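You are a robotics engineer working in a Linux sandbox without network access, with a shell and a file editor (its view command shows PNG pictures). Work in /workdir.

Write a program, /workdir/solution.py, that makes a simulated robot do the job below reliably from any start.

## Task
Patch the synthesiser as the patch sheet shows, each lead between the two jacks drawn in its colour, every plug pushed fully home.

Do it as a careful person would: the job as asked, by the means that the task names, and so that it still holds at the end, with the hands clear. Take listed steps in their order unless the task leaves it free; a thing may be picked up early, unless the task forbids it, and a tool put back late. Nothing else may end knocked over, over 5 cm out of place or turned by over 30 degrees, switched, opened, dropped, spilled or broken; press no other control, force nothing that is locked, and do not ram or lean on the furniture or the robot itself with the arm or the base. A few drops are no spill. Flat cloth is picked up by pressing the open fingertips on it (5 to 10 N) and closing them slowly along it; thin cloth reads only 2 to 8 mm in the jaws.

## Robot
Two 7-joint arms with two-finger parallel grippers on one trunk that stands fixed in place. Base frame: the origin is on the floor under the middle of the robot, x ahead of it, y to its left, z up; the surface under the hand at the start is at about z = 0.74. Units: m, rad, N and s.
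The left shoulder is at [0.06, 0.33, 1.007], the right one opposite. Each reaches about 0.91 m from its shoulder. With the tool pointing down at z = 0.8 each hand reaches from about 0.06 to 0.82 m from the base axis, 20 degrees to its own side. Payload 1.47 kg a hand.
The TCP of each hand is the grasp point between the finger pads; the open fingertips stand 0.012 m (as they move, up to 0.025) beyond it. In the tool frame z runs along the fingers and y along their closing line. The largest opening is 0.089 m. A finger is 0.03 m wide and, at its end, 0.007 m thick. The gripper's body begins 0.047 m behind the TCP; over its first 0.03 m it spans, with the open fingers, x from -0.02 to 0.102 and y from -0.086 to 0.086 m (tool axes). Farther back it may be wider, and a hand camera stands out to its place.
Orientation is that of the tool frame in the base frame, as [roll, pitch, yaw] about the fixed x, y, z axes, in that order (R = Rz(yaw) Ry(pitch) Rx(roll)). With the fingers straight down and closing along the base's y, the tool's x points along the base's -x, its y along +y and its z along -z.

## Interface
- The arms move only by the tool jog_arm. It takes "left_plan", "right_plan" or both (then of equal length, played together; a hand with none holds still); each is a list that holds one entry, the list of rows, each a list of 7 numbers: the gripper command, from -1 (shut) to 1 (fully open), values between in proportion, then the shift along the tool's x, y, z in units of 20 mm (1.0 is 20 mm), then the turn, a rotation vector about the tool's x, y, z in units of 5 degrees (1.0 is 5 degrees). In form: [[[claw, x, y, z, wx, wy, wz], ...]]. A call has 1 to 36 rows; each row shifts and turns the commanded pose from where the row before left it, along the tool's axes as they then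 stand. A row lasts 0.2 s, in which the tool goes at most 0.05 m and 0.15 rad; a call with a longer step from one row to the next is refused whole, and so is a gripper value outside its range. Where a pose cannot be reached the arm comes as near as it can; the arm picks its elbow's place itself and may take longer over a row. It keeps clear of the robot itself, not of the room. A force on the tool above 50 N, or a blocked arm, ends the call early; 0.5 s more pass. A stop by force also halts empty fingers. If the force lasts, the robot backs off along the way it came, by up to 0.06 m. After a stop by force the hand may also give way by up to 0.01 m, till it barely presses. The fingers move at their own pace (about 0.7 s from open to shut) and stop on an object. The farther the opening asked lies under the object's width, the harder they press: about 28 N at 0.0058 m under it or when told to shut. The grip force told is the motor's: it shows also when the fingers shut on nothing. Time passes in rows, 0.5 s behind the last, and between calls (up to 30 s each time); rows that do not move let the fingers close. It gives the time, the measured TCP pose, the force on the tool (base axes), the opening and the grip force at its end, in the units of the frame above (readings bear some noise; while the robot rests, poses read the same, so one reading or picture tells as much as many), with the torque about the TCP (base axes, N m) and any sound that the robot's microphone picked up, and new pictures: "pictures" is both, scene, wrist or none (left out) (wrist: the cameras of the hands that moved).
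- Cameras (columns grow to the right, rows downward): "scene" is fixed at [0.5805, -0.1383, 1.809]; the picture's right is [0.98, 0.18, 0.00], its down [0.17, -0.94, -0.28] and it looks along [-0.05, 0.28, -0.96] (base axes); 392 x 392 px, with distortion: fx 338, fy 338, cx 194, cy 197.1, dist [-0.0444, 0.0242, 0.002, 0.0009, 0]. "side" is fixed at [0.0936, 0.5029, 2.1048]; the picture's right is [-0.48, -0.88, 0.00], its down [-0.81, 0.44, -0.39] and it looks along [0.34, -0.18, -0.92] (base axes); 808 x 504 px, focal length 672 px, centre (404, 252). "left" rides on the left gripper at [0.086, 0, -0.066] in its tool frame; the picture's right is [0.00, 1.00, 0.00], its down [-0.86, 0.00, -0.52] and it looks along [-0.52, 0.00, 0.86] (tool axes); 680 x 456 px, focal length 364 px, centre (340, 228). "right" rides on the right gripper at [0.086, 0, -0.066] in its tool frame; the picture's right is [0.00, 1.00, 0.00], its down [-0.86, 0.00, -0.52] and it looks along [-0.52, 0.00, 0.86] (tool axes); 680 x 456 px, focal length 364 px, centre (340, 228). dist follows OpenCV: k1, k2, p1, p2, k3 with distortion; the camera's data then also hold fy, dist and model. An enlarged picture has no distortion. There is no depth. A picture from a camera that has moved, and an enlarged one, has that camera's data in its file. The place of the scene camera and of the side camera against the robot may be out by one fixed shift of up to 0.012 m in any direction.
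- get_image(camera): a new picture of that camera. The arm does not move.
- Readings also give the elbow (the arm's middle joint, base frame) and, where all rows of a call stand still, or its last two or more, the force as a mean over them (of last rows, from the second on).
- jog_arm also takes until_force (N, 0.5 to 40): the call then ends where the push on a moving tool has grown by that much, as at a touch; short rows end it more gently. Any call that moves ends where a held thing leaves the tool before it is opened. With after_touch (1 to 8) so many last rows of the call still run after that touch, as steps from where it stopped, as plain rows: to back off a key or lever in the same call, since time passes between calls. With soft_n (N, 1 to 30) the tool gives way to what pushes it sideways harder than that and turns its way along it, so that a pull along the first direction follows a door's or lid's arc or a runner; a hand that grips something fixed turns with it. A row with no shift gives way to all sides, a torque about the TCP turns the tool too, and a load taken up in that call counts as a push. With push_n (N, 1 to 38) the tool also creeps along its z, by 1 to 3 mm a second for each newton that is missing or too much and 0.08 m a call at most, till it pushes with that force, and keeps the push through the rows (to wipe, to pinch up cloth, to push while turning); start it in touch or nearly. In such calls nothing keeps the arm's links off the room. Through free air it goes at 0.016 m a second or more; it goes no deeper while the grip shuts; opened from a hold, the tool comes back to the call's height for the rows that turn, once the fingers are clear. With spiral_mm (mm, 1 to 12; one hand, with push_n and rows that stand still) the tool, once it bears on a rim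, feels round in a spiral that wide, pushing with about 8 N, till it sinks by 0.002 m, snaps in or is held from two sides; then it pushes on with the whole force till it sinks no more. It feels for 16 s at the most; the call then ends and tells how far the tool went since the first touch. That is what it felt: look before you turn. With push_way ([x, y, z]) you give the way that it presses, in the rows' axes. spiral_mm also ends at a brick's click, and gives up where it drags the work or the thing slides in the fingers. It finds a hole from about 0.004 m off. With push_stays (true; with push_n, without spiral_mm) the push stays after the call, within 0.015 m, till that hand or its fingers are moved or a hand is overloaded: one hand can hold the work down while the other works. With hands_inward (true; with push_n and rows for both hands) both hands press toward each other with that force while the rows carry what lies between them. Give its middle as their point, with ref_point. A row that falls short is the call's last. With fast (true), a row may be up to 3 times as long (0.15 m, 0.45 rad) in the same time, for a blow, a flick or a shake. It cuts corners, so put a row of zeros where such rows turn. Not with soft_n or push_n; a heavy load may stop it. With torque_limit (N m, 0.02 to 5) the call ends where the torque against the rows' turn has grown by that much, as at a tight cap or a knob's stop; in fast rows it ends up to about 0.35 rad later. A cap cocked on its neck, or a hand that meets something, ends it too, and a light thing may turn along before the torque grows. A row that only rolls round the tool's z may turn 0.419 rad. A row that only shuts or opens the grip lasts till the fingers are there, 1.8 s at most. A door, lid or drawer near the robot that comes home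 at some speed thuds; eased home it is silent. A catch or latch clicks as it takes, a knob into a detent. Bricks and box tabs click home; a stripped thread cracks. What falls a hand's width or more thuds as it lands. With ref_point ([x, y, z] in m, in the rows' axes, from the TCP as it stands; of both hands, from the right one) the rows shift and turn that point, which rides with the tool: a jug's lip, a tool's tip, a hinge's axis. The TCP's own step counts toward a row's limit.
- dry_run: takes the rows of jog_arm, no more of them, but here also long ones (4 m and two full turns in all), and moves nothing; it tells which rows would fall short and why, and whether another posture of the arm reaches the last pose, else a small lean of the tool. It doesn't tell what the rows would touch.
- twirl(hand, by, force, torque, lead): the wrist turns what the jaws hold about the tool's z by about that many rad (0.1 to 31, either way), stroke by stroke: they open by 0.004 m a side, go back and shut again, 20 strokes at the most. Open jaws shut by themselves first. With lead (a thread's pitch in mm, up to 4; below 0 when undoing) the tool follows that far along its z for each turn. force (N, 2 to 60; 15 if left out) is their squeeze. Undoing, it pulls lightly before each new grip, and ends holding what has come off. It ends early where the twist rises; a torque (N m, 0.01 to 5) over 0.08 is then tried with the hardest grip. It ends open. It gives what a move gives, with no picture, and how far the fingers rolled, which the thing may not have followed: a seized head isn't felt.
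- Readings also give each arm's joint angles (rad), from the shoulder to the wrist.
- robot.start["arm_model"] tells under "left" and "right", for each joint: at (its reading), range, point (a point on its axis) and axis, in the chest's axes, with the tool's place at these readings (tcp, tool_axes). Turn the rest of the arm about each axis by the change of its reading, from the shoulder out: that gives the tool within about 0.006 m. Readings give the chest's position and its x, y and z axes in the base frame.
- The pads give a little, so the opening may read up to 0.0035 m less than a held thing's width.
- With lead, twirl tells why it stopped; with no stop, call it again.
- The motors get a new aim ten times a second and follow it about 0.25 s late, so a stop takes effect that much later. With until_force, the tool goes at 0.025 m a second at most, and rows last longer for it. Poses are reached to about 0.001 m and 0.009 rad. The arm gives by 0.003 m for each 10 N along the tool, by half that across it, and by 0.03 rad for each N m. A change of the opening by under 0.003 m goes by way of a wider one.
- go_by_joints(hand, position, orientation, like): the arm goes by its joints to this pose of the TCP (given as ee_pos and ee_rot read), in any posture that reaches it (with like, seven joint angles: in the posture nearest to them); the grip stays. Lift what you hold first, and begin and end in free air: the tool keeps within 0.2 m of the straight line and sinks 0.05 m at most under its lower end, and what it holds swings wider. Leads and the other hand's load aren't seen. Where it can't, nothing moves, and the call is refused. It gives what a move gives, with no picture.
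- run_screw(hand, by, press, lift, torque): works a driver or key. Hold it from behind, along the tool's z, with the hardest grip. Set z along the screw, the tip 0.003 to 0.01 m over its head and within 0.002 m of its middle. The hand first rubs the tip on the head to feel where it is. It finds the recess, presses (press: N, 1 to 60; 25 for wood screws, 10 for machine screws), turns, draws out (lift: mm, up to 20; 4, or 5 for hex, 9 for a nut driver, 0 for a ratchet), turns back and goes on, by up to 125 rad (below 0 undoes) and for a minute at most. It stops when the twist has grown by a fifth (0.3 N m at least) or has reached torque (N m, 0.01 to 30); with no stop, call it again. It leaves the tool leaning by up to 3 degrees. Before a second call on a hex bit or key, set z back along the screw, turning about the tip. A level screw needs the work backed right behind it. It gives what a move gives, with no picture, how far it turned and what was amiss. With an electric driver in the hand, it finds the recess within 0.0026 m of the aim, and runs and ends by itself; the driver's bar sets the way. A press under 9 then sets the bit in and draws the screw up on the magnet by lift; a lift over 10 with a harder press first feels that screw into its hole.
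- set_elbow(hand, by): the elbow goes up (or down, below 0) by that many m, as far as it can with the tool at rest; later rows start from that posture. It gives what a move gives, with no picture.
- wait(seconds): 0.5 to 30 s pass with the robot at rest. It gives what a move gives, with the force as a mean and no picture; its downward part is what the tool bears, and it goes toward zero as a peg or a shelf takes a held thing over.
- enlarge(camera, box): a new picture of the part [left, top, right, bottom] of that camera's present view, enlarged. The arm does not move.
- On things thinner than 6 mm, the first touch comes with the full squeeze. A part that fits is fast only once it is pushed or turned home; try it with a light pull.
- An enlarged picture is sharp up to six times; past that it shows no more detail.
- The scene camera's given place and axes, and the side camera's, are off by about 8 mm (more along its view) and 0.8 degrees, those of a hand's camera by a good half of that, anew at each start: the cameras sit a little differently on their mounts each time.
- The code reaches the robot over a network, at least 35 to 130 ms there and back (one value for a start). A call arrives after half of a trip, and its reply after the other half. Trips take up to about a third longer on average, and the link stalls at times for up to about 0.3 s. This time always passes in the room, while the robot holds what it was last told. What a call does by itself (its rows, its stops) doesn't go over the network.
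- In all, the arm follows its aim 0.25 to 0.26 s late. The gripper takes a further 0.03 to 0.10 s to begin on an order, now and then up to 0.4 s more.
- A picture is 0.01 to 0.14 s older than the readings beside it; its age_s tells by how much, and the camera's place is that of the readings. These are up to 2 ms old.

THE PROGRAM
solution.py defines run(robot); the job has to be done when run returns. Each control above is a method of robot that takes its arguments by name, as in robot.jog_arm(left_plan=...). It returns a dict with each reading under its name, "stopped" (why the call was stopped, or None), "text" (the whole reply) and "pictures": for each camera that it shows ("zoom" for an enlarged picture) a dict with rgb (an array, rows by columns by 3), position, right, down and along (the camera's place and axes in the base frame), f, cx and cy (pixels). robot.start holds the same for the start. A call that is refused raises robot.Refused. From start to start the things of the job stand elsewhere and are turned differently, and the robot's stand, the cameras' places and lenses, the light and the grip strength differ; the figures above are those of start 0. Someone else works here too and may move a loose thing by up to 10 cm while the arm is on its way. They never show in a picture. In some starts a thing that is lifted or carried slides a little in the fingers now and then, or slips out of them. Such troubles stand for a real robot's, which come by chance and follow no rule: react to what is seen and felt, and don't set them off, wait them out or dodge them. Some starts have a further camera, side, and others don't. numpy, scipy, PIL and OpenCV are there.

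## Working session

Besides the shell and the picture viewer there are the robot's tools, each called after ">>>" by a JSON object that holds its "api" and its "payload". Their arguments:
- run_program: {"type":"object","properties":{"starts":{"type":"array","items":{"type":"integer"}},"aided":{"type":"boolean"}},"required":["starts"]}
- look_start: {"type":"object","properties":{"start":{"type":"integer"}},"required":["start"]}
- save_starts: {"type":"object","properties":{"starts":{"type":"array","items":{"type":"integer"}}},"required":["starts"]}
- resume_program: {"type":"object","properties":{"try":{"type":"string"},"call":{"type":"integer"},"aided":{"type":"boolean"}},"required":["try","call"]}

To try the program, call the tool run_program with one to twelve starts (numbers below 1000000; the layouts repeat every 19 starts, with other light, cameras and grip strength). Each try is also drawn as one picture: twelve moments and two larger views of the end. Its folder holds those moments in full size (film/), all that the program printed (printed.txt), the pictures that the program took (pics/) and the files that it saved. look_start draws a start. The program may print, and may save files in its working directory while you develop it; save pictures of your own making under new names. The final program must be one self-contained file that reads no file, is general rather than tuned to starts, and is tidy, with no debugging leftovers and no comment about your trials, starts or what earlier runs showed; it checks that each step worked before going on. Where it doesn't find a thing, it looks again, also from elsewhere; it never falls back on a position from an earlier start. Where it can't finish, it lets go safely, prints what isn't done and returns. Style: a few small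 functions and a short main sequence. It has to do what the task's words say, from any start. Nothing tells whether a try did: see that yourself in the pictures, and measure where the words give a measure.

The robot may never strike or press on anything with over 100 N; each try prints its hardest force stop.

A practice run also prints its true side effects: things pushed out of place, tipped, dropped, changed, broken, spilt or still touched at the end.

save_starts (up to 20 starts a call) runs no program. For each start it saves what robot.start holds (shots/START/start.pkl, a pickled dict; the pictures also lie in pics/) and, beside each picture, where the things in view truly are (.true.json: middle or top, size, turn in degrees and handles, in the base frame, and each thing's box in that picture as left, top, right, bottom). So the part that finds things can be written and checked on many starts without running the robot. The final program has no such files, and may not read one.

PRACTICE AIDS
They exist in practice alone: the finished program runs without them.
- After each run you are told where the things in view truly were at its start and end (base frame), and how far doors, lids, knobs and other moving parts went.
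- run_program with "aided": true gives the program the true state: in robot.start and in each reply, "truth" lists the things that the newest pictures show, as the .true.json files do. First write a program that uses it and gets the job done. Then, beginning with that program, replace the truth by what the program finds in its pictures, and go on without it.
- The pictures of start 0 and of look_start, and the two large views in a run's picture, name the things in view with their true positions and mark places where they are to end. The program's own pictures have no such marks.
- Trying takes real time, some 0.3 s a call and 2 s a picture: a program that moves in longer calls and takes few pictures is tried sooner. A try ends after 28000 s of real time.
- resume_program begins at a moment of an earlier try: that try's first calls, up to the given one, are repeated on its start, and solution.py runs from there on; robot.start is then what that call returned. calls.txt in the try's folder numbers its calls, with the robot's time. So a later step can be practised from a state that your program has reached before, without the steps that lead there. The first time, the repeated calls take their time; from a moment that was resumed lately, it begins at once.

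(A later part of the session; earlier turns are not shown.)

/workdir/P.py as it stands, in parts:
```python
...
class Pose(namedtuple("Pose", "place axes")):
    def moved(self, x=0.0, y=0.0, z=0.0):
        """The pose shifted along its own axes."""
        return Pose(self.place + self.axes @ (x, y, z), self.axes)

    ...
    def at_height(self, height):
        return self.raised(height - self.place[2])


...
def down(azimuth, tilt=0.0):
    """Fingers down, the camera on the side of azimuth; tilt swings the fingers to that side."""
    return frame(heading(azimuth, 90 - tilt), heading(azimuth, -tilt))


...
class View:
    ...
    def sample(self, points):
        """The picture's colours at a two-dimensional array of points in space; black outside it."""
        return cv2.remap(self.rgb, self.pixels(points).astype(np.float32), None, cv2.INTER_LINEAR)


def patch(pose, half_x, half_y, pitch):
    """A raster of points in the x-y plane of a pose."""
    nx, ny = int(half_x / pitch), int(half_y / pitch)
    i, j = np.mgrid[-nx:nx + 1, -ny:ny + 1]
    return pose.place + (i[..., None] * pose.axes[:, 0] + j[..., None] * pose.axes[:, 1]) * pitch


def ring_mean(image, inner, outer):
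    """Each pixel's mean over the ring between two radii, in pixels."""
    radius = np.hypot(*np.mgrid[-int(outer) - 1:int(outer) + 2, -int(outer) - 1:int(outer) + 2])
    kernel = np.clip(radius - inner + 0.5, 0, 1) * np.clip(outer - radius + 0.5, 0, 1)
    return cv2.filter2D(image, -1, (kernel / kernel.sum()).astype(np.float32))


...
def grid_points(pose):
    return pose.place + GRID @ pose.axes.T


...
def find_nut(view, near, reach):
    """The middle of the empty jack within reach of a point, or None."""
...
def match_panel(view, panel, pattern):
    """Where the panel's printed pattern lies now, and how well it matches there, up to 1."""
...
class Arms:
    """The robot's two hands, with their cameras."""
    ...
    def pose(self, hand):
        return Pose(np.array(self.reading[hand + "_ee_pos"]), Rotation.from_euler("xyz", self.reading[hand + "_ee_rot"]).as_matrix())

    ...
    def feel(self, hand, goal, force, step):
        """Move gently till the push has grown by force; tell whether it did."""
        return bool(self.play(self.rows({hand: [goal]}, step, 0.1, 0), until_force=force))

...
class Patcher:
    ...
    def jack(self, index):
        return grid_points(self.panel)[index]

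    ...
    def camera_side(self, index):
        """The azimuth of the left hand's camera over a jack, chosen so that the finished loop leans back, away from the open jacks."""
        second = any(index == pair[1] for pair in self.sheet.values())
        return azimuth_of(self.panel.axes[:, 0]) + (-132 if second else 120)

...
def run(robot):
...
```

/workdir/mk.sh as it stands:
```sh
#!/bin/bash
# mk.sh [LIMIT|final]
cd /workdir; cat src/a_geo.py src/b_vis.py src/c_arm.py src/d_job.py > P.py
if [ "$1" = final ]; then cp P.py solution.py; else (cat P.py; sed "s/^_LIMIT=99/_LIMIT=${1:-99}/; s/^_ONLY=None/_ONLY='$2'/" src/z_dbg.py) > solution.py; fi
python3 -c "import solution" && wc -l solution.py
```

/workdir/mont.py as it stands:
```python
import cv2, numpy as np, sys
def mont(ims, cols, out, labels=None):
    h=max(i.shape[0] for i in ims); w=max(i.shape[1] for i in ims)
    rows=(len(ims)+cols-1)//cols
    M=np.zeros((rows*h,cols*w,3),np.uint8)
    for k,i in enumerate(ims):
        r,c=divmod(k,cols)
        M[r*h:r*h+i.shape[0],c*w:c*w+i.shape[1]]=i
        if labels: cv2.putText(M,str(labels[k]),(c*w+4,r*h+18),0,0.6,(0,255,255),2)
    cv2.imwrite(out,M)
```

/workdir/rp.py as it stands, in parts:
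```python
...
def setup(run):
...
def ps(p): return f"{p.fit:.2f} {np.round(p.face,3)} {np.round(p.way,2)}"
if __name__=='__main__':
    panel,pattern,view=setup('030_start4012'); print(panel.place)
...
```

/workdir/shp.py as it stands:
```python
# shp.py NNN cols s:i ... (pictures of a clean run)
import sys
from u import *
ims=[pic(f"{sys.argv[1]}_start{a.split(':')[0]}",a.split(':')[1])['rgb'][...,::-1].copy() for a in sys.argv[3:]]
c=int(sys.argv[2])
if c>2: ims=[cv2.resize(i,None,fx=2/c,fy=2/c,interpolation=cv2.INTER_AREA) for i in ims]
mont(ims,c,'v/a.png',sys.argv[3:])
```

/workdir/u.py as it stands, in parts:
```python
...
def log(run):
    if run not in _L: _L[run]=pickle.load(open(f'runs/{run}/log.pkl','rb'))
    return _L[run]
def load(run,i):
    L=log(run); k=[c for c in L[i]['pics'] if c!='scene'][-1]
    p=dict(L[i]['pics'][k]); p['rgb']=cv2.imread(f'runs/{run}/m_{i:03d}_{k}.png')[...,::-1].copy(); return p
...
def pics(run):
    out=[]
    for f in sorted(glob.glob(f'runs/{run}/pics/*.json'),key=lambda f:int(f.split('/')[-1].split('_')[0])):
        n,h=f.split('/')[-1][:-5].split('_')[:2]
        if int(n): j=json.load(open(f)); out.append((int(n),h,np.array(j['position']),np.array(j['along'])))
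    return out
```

```bash
cd /workdir && cat > t25.py <<'EOF'
from rp import *
import sys
from multiprocessing import Pool
order=[1,5,4,8,0,7,3,11,6,14,10,13,9,16,12,17]
def feats(view,near):
    pts=P.patch(P.Pose(near,np.eye(3)),.0115,.0115,.00025); rgb=view.sample(pts)
    if not rgb.any(axis=2).all(): return None
    grey=np.log(rgb.mean(axis=2)+15)
    hole,rim,panel=(P.ring_mean(grey,*r) for r in((-1,13.6),(16.8,24.8),(29.6,36)))
    mark=(np.minimum(rim-hole,.15+rim-panel)+2*rim-hole-panel)[40:-40,40:-40]
    c=rgb[22:-22,22:-22].reshape(-1,3)
    return mark.max(),np.mean(np.ptp(c,axis=1)/(c.max(axis=1)+15)),P.find_nut(view,near,.002) is not None
def one(run):
    cv2.setNumThreads(1)
    panel,pattern,view=setup(run); L=pics(run); out=[]; k=0
    for j in range(10,len(L)-1):
        n,h,p,a=L[j]; n2,h2,p2,a2=L[j+1]
        if k<16 and h==h2=='left' and n2==n+2 and np.linalg.norm((p-p2)[:2])<.02 and p2[2]>.915 and p[2]-p2[2]>.07:
            for m,kind in((n,0),(n2,1)):
                v=view(m); pn,l=P.match_panel(v,panel,pattern); G=P.grid_points(pn if l>.3 else panel)
                for i in range(18):
                    f=feats(v,G[i])
                    if f: out.append((int(run[-4:]),m,kind,k,i,i in order[:k],*f))
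            k+=1
    return out
if __name__=='__main__':
    R=[d[5:] for d in sorted(glob.glob('runs/030_*')) if d[-4:] not in('4012',)]
    with Pool(4) as pool: A=np.array(sum(pool.map(one,R),[]),float)
    np.save('x/nuts.npy',A)
    for kind in(0,1):
      for occ in(0,1):
        B=A[(A[:,2]==kind)&(A[:,5]==occ)]; print(kind,occ,len(B),'mark',np.percentile(B[:,6],[10,25,50,90,99,100]).round(2),'sat',np.percentile(B[:,7],[1,10,50,75,90]).round(2),'found',B[:,8].mean().round(3))
    B=A[(A[:,5]==1)&(A[:,8]==1)]; print(len(B)); B=B[B[:,7]<.15]; print(B[np.argsort(-B[:,6])][:25].round(2))
EOF
nproc; time python3 t25.py
```

```text
2
0 0 1559 mark [0.33 1.21 2.3  3.19 3.74 4.  ] sat [0.02 0.02 0.05 0.12 0.47] found 0.852
0 1 832 mark [0.19 0.28 0.4  0.69 1.17 3.38] sat [0.03 0.07 0.5  0.58 0.64] found 0.429
1 0 1393 mark [0.14 0.45 2.13 3.05 3.69 4.57] sat [0.02 0.03 0.09 0.14 0.47] found 0.753
1 1 783 mark [0.1  0.21 0.33 0.59 1.47 3.07] sat [0.04 0.07 0.47 0.58 0.63] found 0.331
616
[[4022.    521.      0.     15.     10.      1.      3.38    0.06    1.  ]
 [4022.    468.      0.     13.     10.      1.      3.26    0.05    1.  ]
 [4022.    411.      0.     11.     10.      1.      3.26    0.05    1.  ]
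 [4022.    413.      1.     11.     10.      1.      3.07    0.07    1.  ]
 [4022.    470.      1.     13.     10.      1.      3.03    0.05    1.  ]
 [4022.    523.      1.     15.     10.      1.      2.99    0.11    1.  ]
 [4022.    487.      0.     14.     10.      1.      2.49    0.06    1.  ]
 [4022.    427.      0.     12.     10.      1.      2.49    0.09    1.  ]
 [4022.    429.      1.     12.     10.      1.      2.34    0.14    1.  ]
 [4022.    489.      1.     14.     10.      1.      2.33    0.06    1.  ]
 [4024.    505.      1.     13.     10.      1.      1.93    0.06    1.  ]
 [4024.    455.      1.     11.     10.      1.      1.59    0.05    1.  ]
 [4024.    545.      1.     14.     10.      1.      1.52    0.06    1.  ]
 [4024.    489.      1.     12.     10.      1.      1.46    0.06    1.  ]
 [4024.    503.      0.     13.     10.      1.      1.4     0.05    1.  ]
 [4024.    453.      0.     11.     10.      1.      1.15    0.09    1.  ]
 [4021.    292.      1.      5.      1.      1.      0.99    0.1     1.  ]
 [4018.    145.      1.      2.      5.      1.      0.97    0.04    1.  ]
 [4025.    357.      1.      8.      5.      1.      0.94    0.06    1.  ]
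 [4025.    306.      1.      6.      5.      1.      0.92    0.09    1.  ]
 [4018.    305.      0.      6.      5.      1.      0.89    0.07    1.  ]
 [4018.    264.      0.      5.      5.      1.      0.88    0.05    1.  ]
 [4025.    246.      1.      4.      1.      1.      0.87    0.11    1.  ]
 [4021.    348.      0.      7.      5.      1.      0.87    0.09    1.  ]
 [4025.    244.      0.      4.      1.      1.      0.86    0.1     1.  ]]
real	1m48.268s
user	3m27.525s
sys	0m1.914s
```

```bash
cd /workdir && python3 - <<'EOF'
from u import *
A=np.load('x/nuts.npy'); B=A[(A[:,5]==1)&~((A[:,4]==10)&np.isin(A[:,0],(4022,4024)))]; print(B[np.argsort(-B[:,6])][:6].round(2))
# calls after each low insertion picture
for d in sorted(glob.glob('runs/030_*')):
    run=d[5:]; L=pics(run); C=[l.split() for l in open(d+'/calls.txt')]; T=[float(c[1]) for c in C]
    gi=[i for i,c in enumerate(C) if c[3]=='get_image']; assert len(gi)==len(L); k=0; s=''
    for j in range(10,len(L)-1):
        n,h,p,a=L[j]; n2,h2,p2,a2=L[j+1]
        if h==h2=='left' and n2==n+2 and np.linalg.norm((p-p2)[:2])<.02 and p2[2]>.915 and p[2]-p2[2]>.07:
            i=gi[j+1]+1; ds=[]
            while i<len(C) and C[i][3]=='jog_arm': ds.append(round(T[i]-T[i-1],1)); i+=1
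            if len(ds)>4: s+=f'\n   k{k} pic{n2} call{gi[j+1]+1} {ds}'
            k+=1
    print(run,k,s)
EOF
```

```text
[[4021.    418.      0.     10.      5.      1.      1.26    0.28    1.  ]
 [4022.    301.      0.      7.      1.      1.      1.11    0.21    1.  ]
 [4025.    304.      0.      6.      5.      1.      1.1     0.24    1.  ]
 [4022.    487.      0.     14.      6.      1.      1.08    0.34    0.  ]
 [4025.    425.      0.     11.      5.      1.      1.06    0.3     0.  ]
 [4016.    426.      0.     10.      5.      1.      1.03    0.29    1.  ]]
030_start4009 14 
   k8 pic354 call311 [1.4, 5.6, 1.0, 3.1, 1.7, 3.9, 1.6, 1.3, 3.8, 0.7]
   k13 pic483 call434 [1.3, 19.0, 1.8, 3.4, 7.1, 0.9, 10.0]
030_start4012 12 
   k6 pic461 call411 [1.7, 6.1, 1.0, 3.1, 1.8, 7.1, 1.4]
030_start4013 14 
   k8 pic354 call311 [1.4, 4.5, 1.0, 3.0, 1.7, 7.0, 1.2]
030_start4014 14 
   k8 pic356 call313 [1.6, 4.8, 1.0, 3.1, 1.7, 7.0, 1.3]
030_start4016 12 
   k7 pic358 call314 [1.5, 4.0, 1.1, 3.1, 1.8, 7.1, 1.4]
030_start4018 12 
030_start4021 14 
   k4 pic254 call216 [1.3, 4.2, 1.8, 3.1, 4.2, 1.7, 5.6, 4.2, 1.7, 5.4, 1.0, 3.7, 1.2, 1.0, 2.3, 1.2, 1.3, 1.1, 1.8, 1.0, 0.9]
   k9 pic401 call354 [1.2, 4.4, 0.9, 3.0, 1.8, 7.1, 1.3]
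030_start4022 20 
   k9 pic354 call311 [1.2, 4.8, 1.0, 3.0, 1.7, 4.0, 1.6, 1.3, 1.2, 1.8, 3.1, 1.2]
   k13 pic470 call421 [1.5, 3.5, 1.6, 3.1, 4.6, 0.9, 9.7]
   k15 pic523 call472 [1.1, 3.4, 1.9, 1.1, 2.7, 1.6, 7.1, 1.2, 1.2]
   k16 pic538 call486 [1.0, 2.8, 1.9, 3.0, 3.5, 1.3, 2.0, 1.1, 1.7, 1.1, 1.5, 1.1, 1.6, 1.1, 1.5, 1.6, 0.9, 1.9, 9.7, 0.9, 4.2]
   k17 pic569 call516 [1.5, 3.6, 1.0, 2.9, 1.7, 7.1, 1.2]
   k19 pic633 call578 [1.1, 2.5, 1.2, 1.0, 9.3]
030_start4024 17 
   k5 pic245 call209 [1.4, 4.5, 1.7, 3.3, 5.2, 2.0, 5.6, 4.5, 2.0, 5.5, 1.0, 3.7, 1.2, 1.0, 2.6, 1.4, 1.2, 1.2, 1.8, 0.9, 1.0]
   k6 pic284 call245 [1.4, 4.2, 2.0, 3.2, 4.3, 2.0, 5.7, 5.5, 2.0, 5.4, 1.0, 3.8, 1.2, 1.0, 2.6, 1.2, 1.1, 1.2, 1.8, 1.0, 1.0]
   k10 pic430 call383 [1.4, 4.5, 1.0, 3.0, 1.7, 3.9, 1.6, 1.2, 2.0, 1.2, 3.7, 1.2]
   k16 pic595 call541 [1.1, 2.6, 5.6, 2.4, 1.4, 9.8]
030_start4025 13 
   k8 pic357 call313 [1.6, 5.6, 1.0, 3.4, 1.9, 7.2, 1.3]
030_start4026 13 
   k8 pic354 call311 [1.3, 4.7, 1.0, 2.9, 1.7, 7.1, 1.2]
030_start4027 14 
   k8 pic355 call311 [1.3, 5.3, 1.2, 3.0, 1.8, 7.2, 1.2]
```

```bash
cd /workdir && python3 shp.py 030 2 4021:254 4024:245 4024:284 4009:483
```

```text
(no output)
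```

View /workdir/v/a.png

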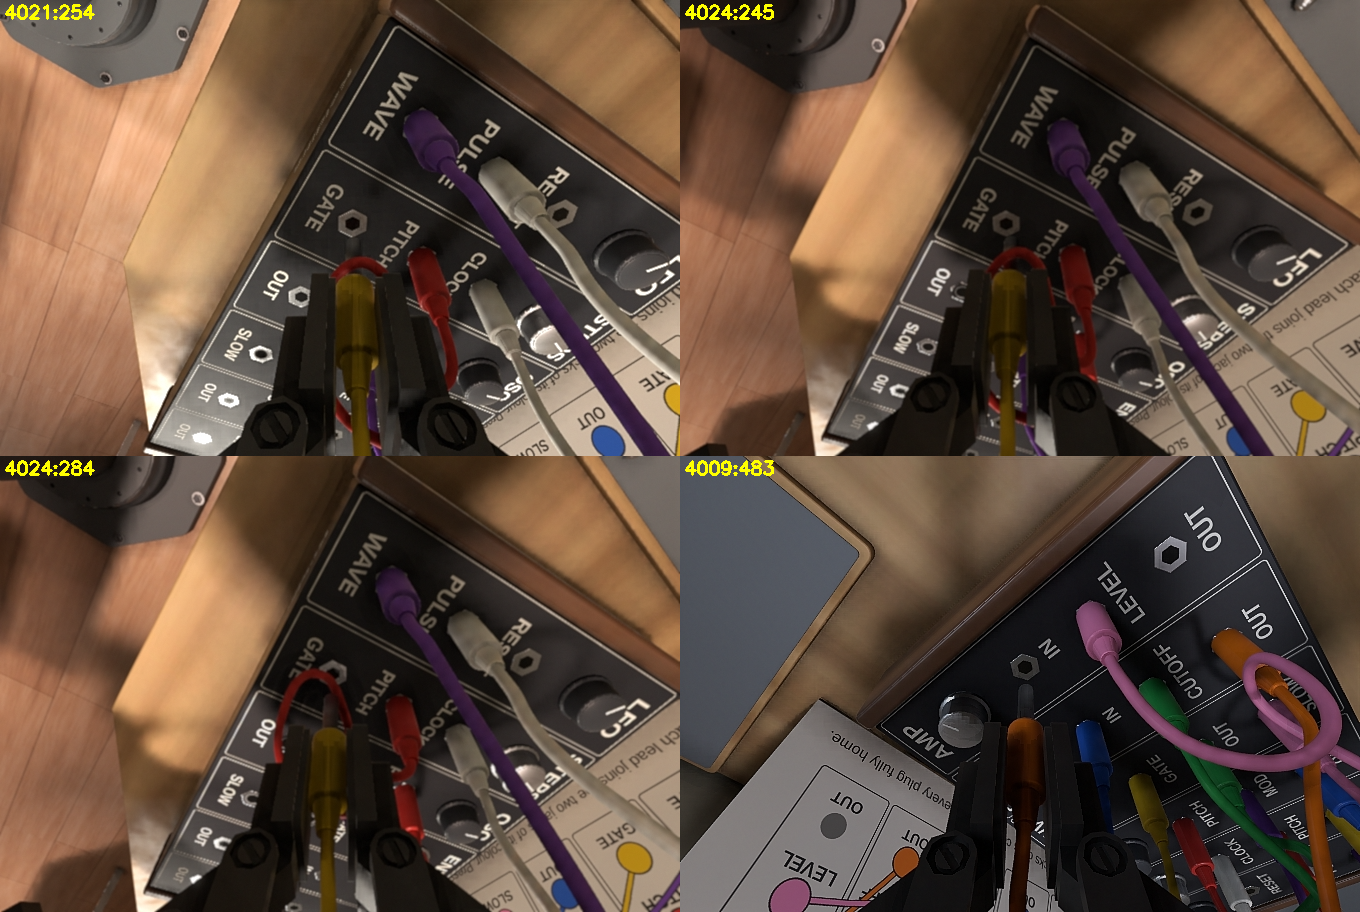

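```bash
cd /workdir && cat > e5.py <<'EOF'
def test(p,a,robot):
    Arms.feel=_feel
    print(a.reading['left_ee_pos'],a.reading['left_ee_rot']); a.opening['left']=0.022
    t=a.feel('left',a.pose('left').at_height(1.05),5,0.02)
    print(t,a.reading['left_ee_pos'],a.reading['left_force'],a.reading['left_moment'],a.reading['right_force'])
    robot.enlarge(camera='side',box=[330,130,560,330])
EOF
python3 mkres2.py 030_start4022 1,5,4,8,0,7,3,11,6,14,10 e5.py
```

```text
(no output)
```

>>> {"api": "resume_program", "payload": {"try": "030_start4022", "call": 316, "aided": true}}

```text
start 4022: the program ran to its end; ended at 636 s after 5 calls; force stops 0; side effects: patch green a is still touched; patch green is still touched; picture: runs/034_start4022/film.png
truly, at the start (base frame, m): synthesiser cable middle [0.718, -0.15, 0.751]; synthesiser cable plug middle [0.617, -0.133, 0.754], turned -90.0 degrees; synthesiser cable plug middle [0.617, -0.167, 0.754], turned -90.0 degrees; synthesiser cable middle [0.581, 0.504, 0.751]; synthesiser cable plug middle [0.566, 0.403, 0.754], turned 1.0 degrees; synthesiser cable plug middle [0.6, 0.404, 0.754], turned 1.0 degrees; synthesiser cable middle [0.718, -0.288, 0.751]; synthesiser cable plug middle [0.617, -0.271, 0.754], turned -90.0 degrees; synthesiser cable plug middle [0.617, -0.305, 0.754], turned -90.0 degrees; synthesiser cable middle [0.443, 0.501, 0.751]; synthesiser cable plug middle [0.428, 0.401, 0.754], turned 1.0 degrees; synthesiser cable plug middle [0.462, 0.401, 0.754], turned 1.0 degrees; synthesiser cable middle [0.65, 0.505, 0.751]; synthesiser cable plug middle [0.635, 0.404, 0.754], turned 1.0 degrees; synthesiser cable plug middle [0.669, 0.405, 0.754], turned 1.0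 degrees; synthesiser cable middle [0.718, -0.219, 0.751]
truly, at the end (base frame, m): synthesiser cable middle [0.537, 0.248, 0.894]; synthesiser cable plug middle [0.553, 0.219, 0.795], turned 44.0 degrees; synthesiser cable plug middle [0.51, 0.266, 0.795], turned 120.0 degrees; synthesiser cable middle [0.515, 0.218, 0.889]; synthesiser cable plug middle [0.473, 0.262, 0.795], turned -58.0 degrees; synthesiser cable plug middle [0.52, 0.166, 0.795], turned -118.0 degrees; synthesiser cable middle [0.536, 0.19, 0.884]; synthesiser cable plug middle [0.557, 0.17, 0.795], turned 36.0 degrees; synthesiser cable plug middle [0.515, 0.216, 0.795], turned 131.0 degrees; synthesiser cable middle [0.532, 0.176, 0.887]; synthesiser cable plug middle [0.477, 0.212, 0.795], turned -55.0 degrees; synthesiser cable plug middle [0.562, 0.12, 0.795], turned -121.0 degrees; synthesiser cable middle [0.538, 0.125, 0.888]; synthesiser cable plug middle [0.482, 0.163, 0.795], turned -59.0 degrees; synthesiser cable plug middle [0.566, 0.07, 0.795], turned -120.0 degrees; synthesiser cable middle [0.5, 0.075, 0.936]
[0.5037, 0.1052, 0.8852] [-2.808, 0.077, 2.198]
True [0.5042, 0.105, 0.9609] [0.6, -1.1, -2.8] [0.04, -0.03, 0.01] [0.0, 0.2, 0.2]
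leads 5.5 mishaps 0
```

```bash
cd /workdir && python3 - <<'EOF'
from u import *
ims=[cv2.resize(cv2.imread(f),(680,456)) for f in sorted(glob.glob('runs/034_start4022/m_*.png'))[1:3]]
mont(ims,2,'v/a.png',['l','r'])
EOF
cat > e5.py <<'EOF'
def test(p,a,robot):
    Arms.feel=_feel
    a.opening['left']=0.022
    goal=Pose(p.jack(10),down(p.camera_side(10))).moved(x=0.05).at_height(1.05)
    t=a.feel('left',Pose(goal.place,a.pose('left').axes),5,0.02)
    print(t,a.reading['left_ee_pos'],a.reading['left_force'],a.reading['left_moment'],a.reading['right_force'])
EOF
python3 mkres2.py 030_start4022 1,5,4,8,0,7,3,11,6,14,10 e5.py
```

```text
(no output)
```

View /workdir/v/a.png

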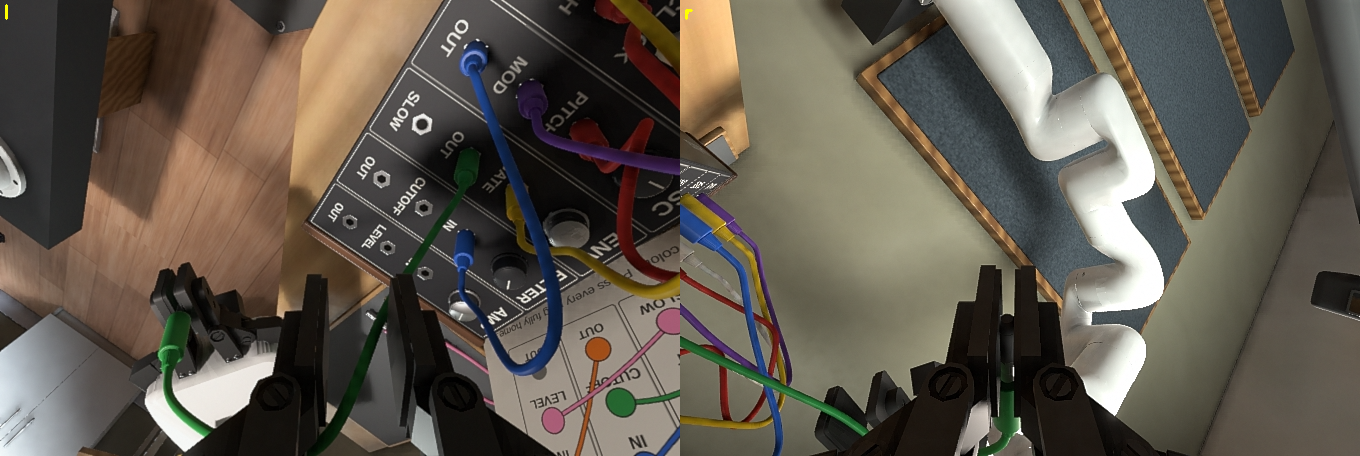

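>>> {"api": "resume_program", "payload": {"try": "030_start4022", "call": 316, "aided": true}}

```text
start 4022: the program ran to its end; ended at 639 s after 4 calls; force stops 0; side effects: patch green a is still touched; picture: runs/035_start4022/film.png
truly, at the start (base frame, m): synthesiser cable middle [0.718, -0.15, 0.751]; synthesiser cable plug middle [0.617, -0.133, 0.754], turned -90.0 degrees; synthesiser cable plug middle [0.617, -0.167, 0.754], turned -90.0 degrees; synthesiser cable middle [0.581, 0.504, 0.751]; synthesiser cable plug middle [0.566, 0.403, 0.754], turned 1.0 degrees; synthesiser cable plug middle [0.6, 0.404, 0.754], turned 1.0 degrees; synthesiser cable middle [0.718, -0.288, 0.751]; synthesiser cable plug middle [0.617, -0.271, 0.754], turned -90.0 degrees; synthesiser cable plug middle [0.617, -0.305, 0.754], turned -90.0 degrees; synthesiser cable middle [0.443, 0.501, 0.751]; synthesiser cable plug middle [0.428, 0.401, 0.754], turned 1.0 degrees; synthesiser cable plug middle [0.462, 0.401, 0.754], turned 1.0 degrees; synthesiser cable middle [0.65, 0.505, 0.751]; synthesiser cable plug middle [0.635, 0.404, 0.754], turned 1.0 degrees; synthesiser cable plug middle [0.669, 0.405, 0.754], turned 1.0 degrees; synthesiser cable middle [0.718, -0.219, 0.751]
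truly, at the end (base frame, m): synthesiser cable middle [0.537, 0.248, 0.894]; synthesiser cable plug middle [0.553, 0.219, 0.795], turned 44.0 degrees; synthesiser cable plug middle [0.51, 0.266, 0.795], turned 120.0 degrees; synthesiser cable middle [0.514, 0.218, 0.889]; synthesiser cable plug middle [0.473, 0.262, 0.795], turned -58.0 degrees; synthesiser cable plug middle [0.52, 0.166, 0.795], turned -118.0 degrees; synthesiser cable middle [0.536, 0.19, 0.884]; synthesiser cable plug middle [0.557, 0.17, 0.795], turned 36.0 degrees; synthesiser cable plug middle [0.515, 0.216, 0.795], turned 131.0 degrees; synthesiser cable middle [0.532, 0.175, 0.887]; synthesiser cable plug middle [0.477, 0.212, 0.795], turned -55.0 degrees; synthesiser cable plug middle [0.562, 0.12, 0.795], turned -121.0 degrees; synthesiser cable middle [0.538, 0.125, 0.888]; synthesiser cable plug middle [0.482, 0.163, 0.795], turned -59.0 degrees; synthesiser cable plug middle [0.566, 0.07, 0.795], turned -120.0 degrees; synthesiser cable middle [0.498, 0.076, 0.933]
False [0.4952, 0.156, 1.0507] [0.3, -1.2, 0.3] [-0.01, -0.02, 0.01] [-0.2, -0.2, 0.2]
leads 5.5 mishaps 0
```

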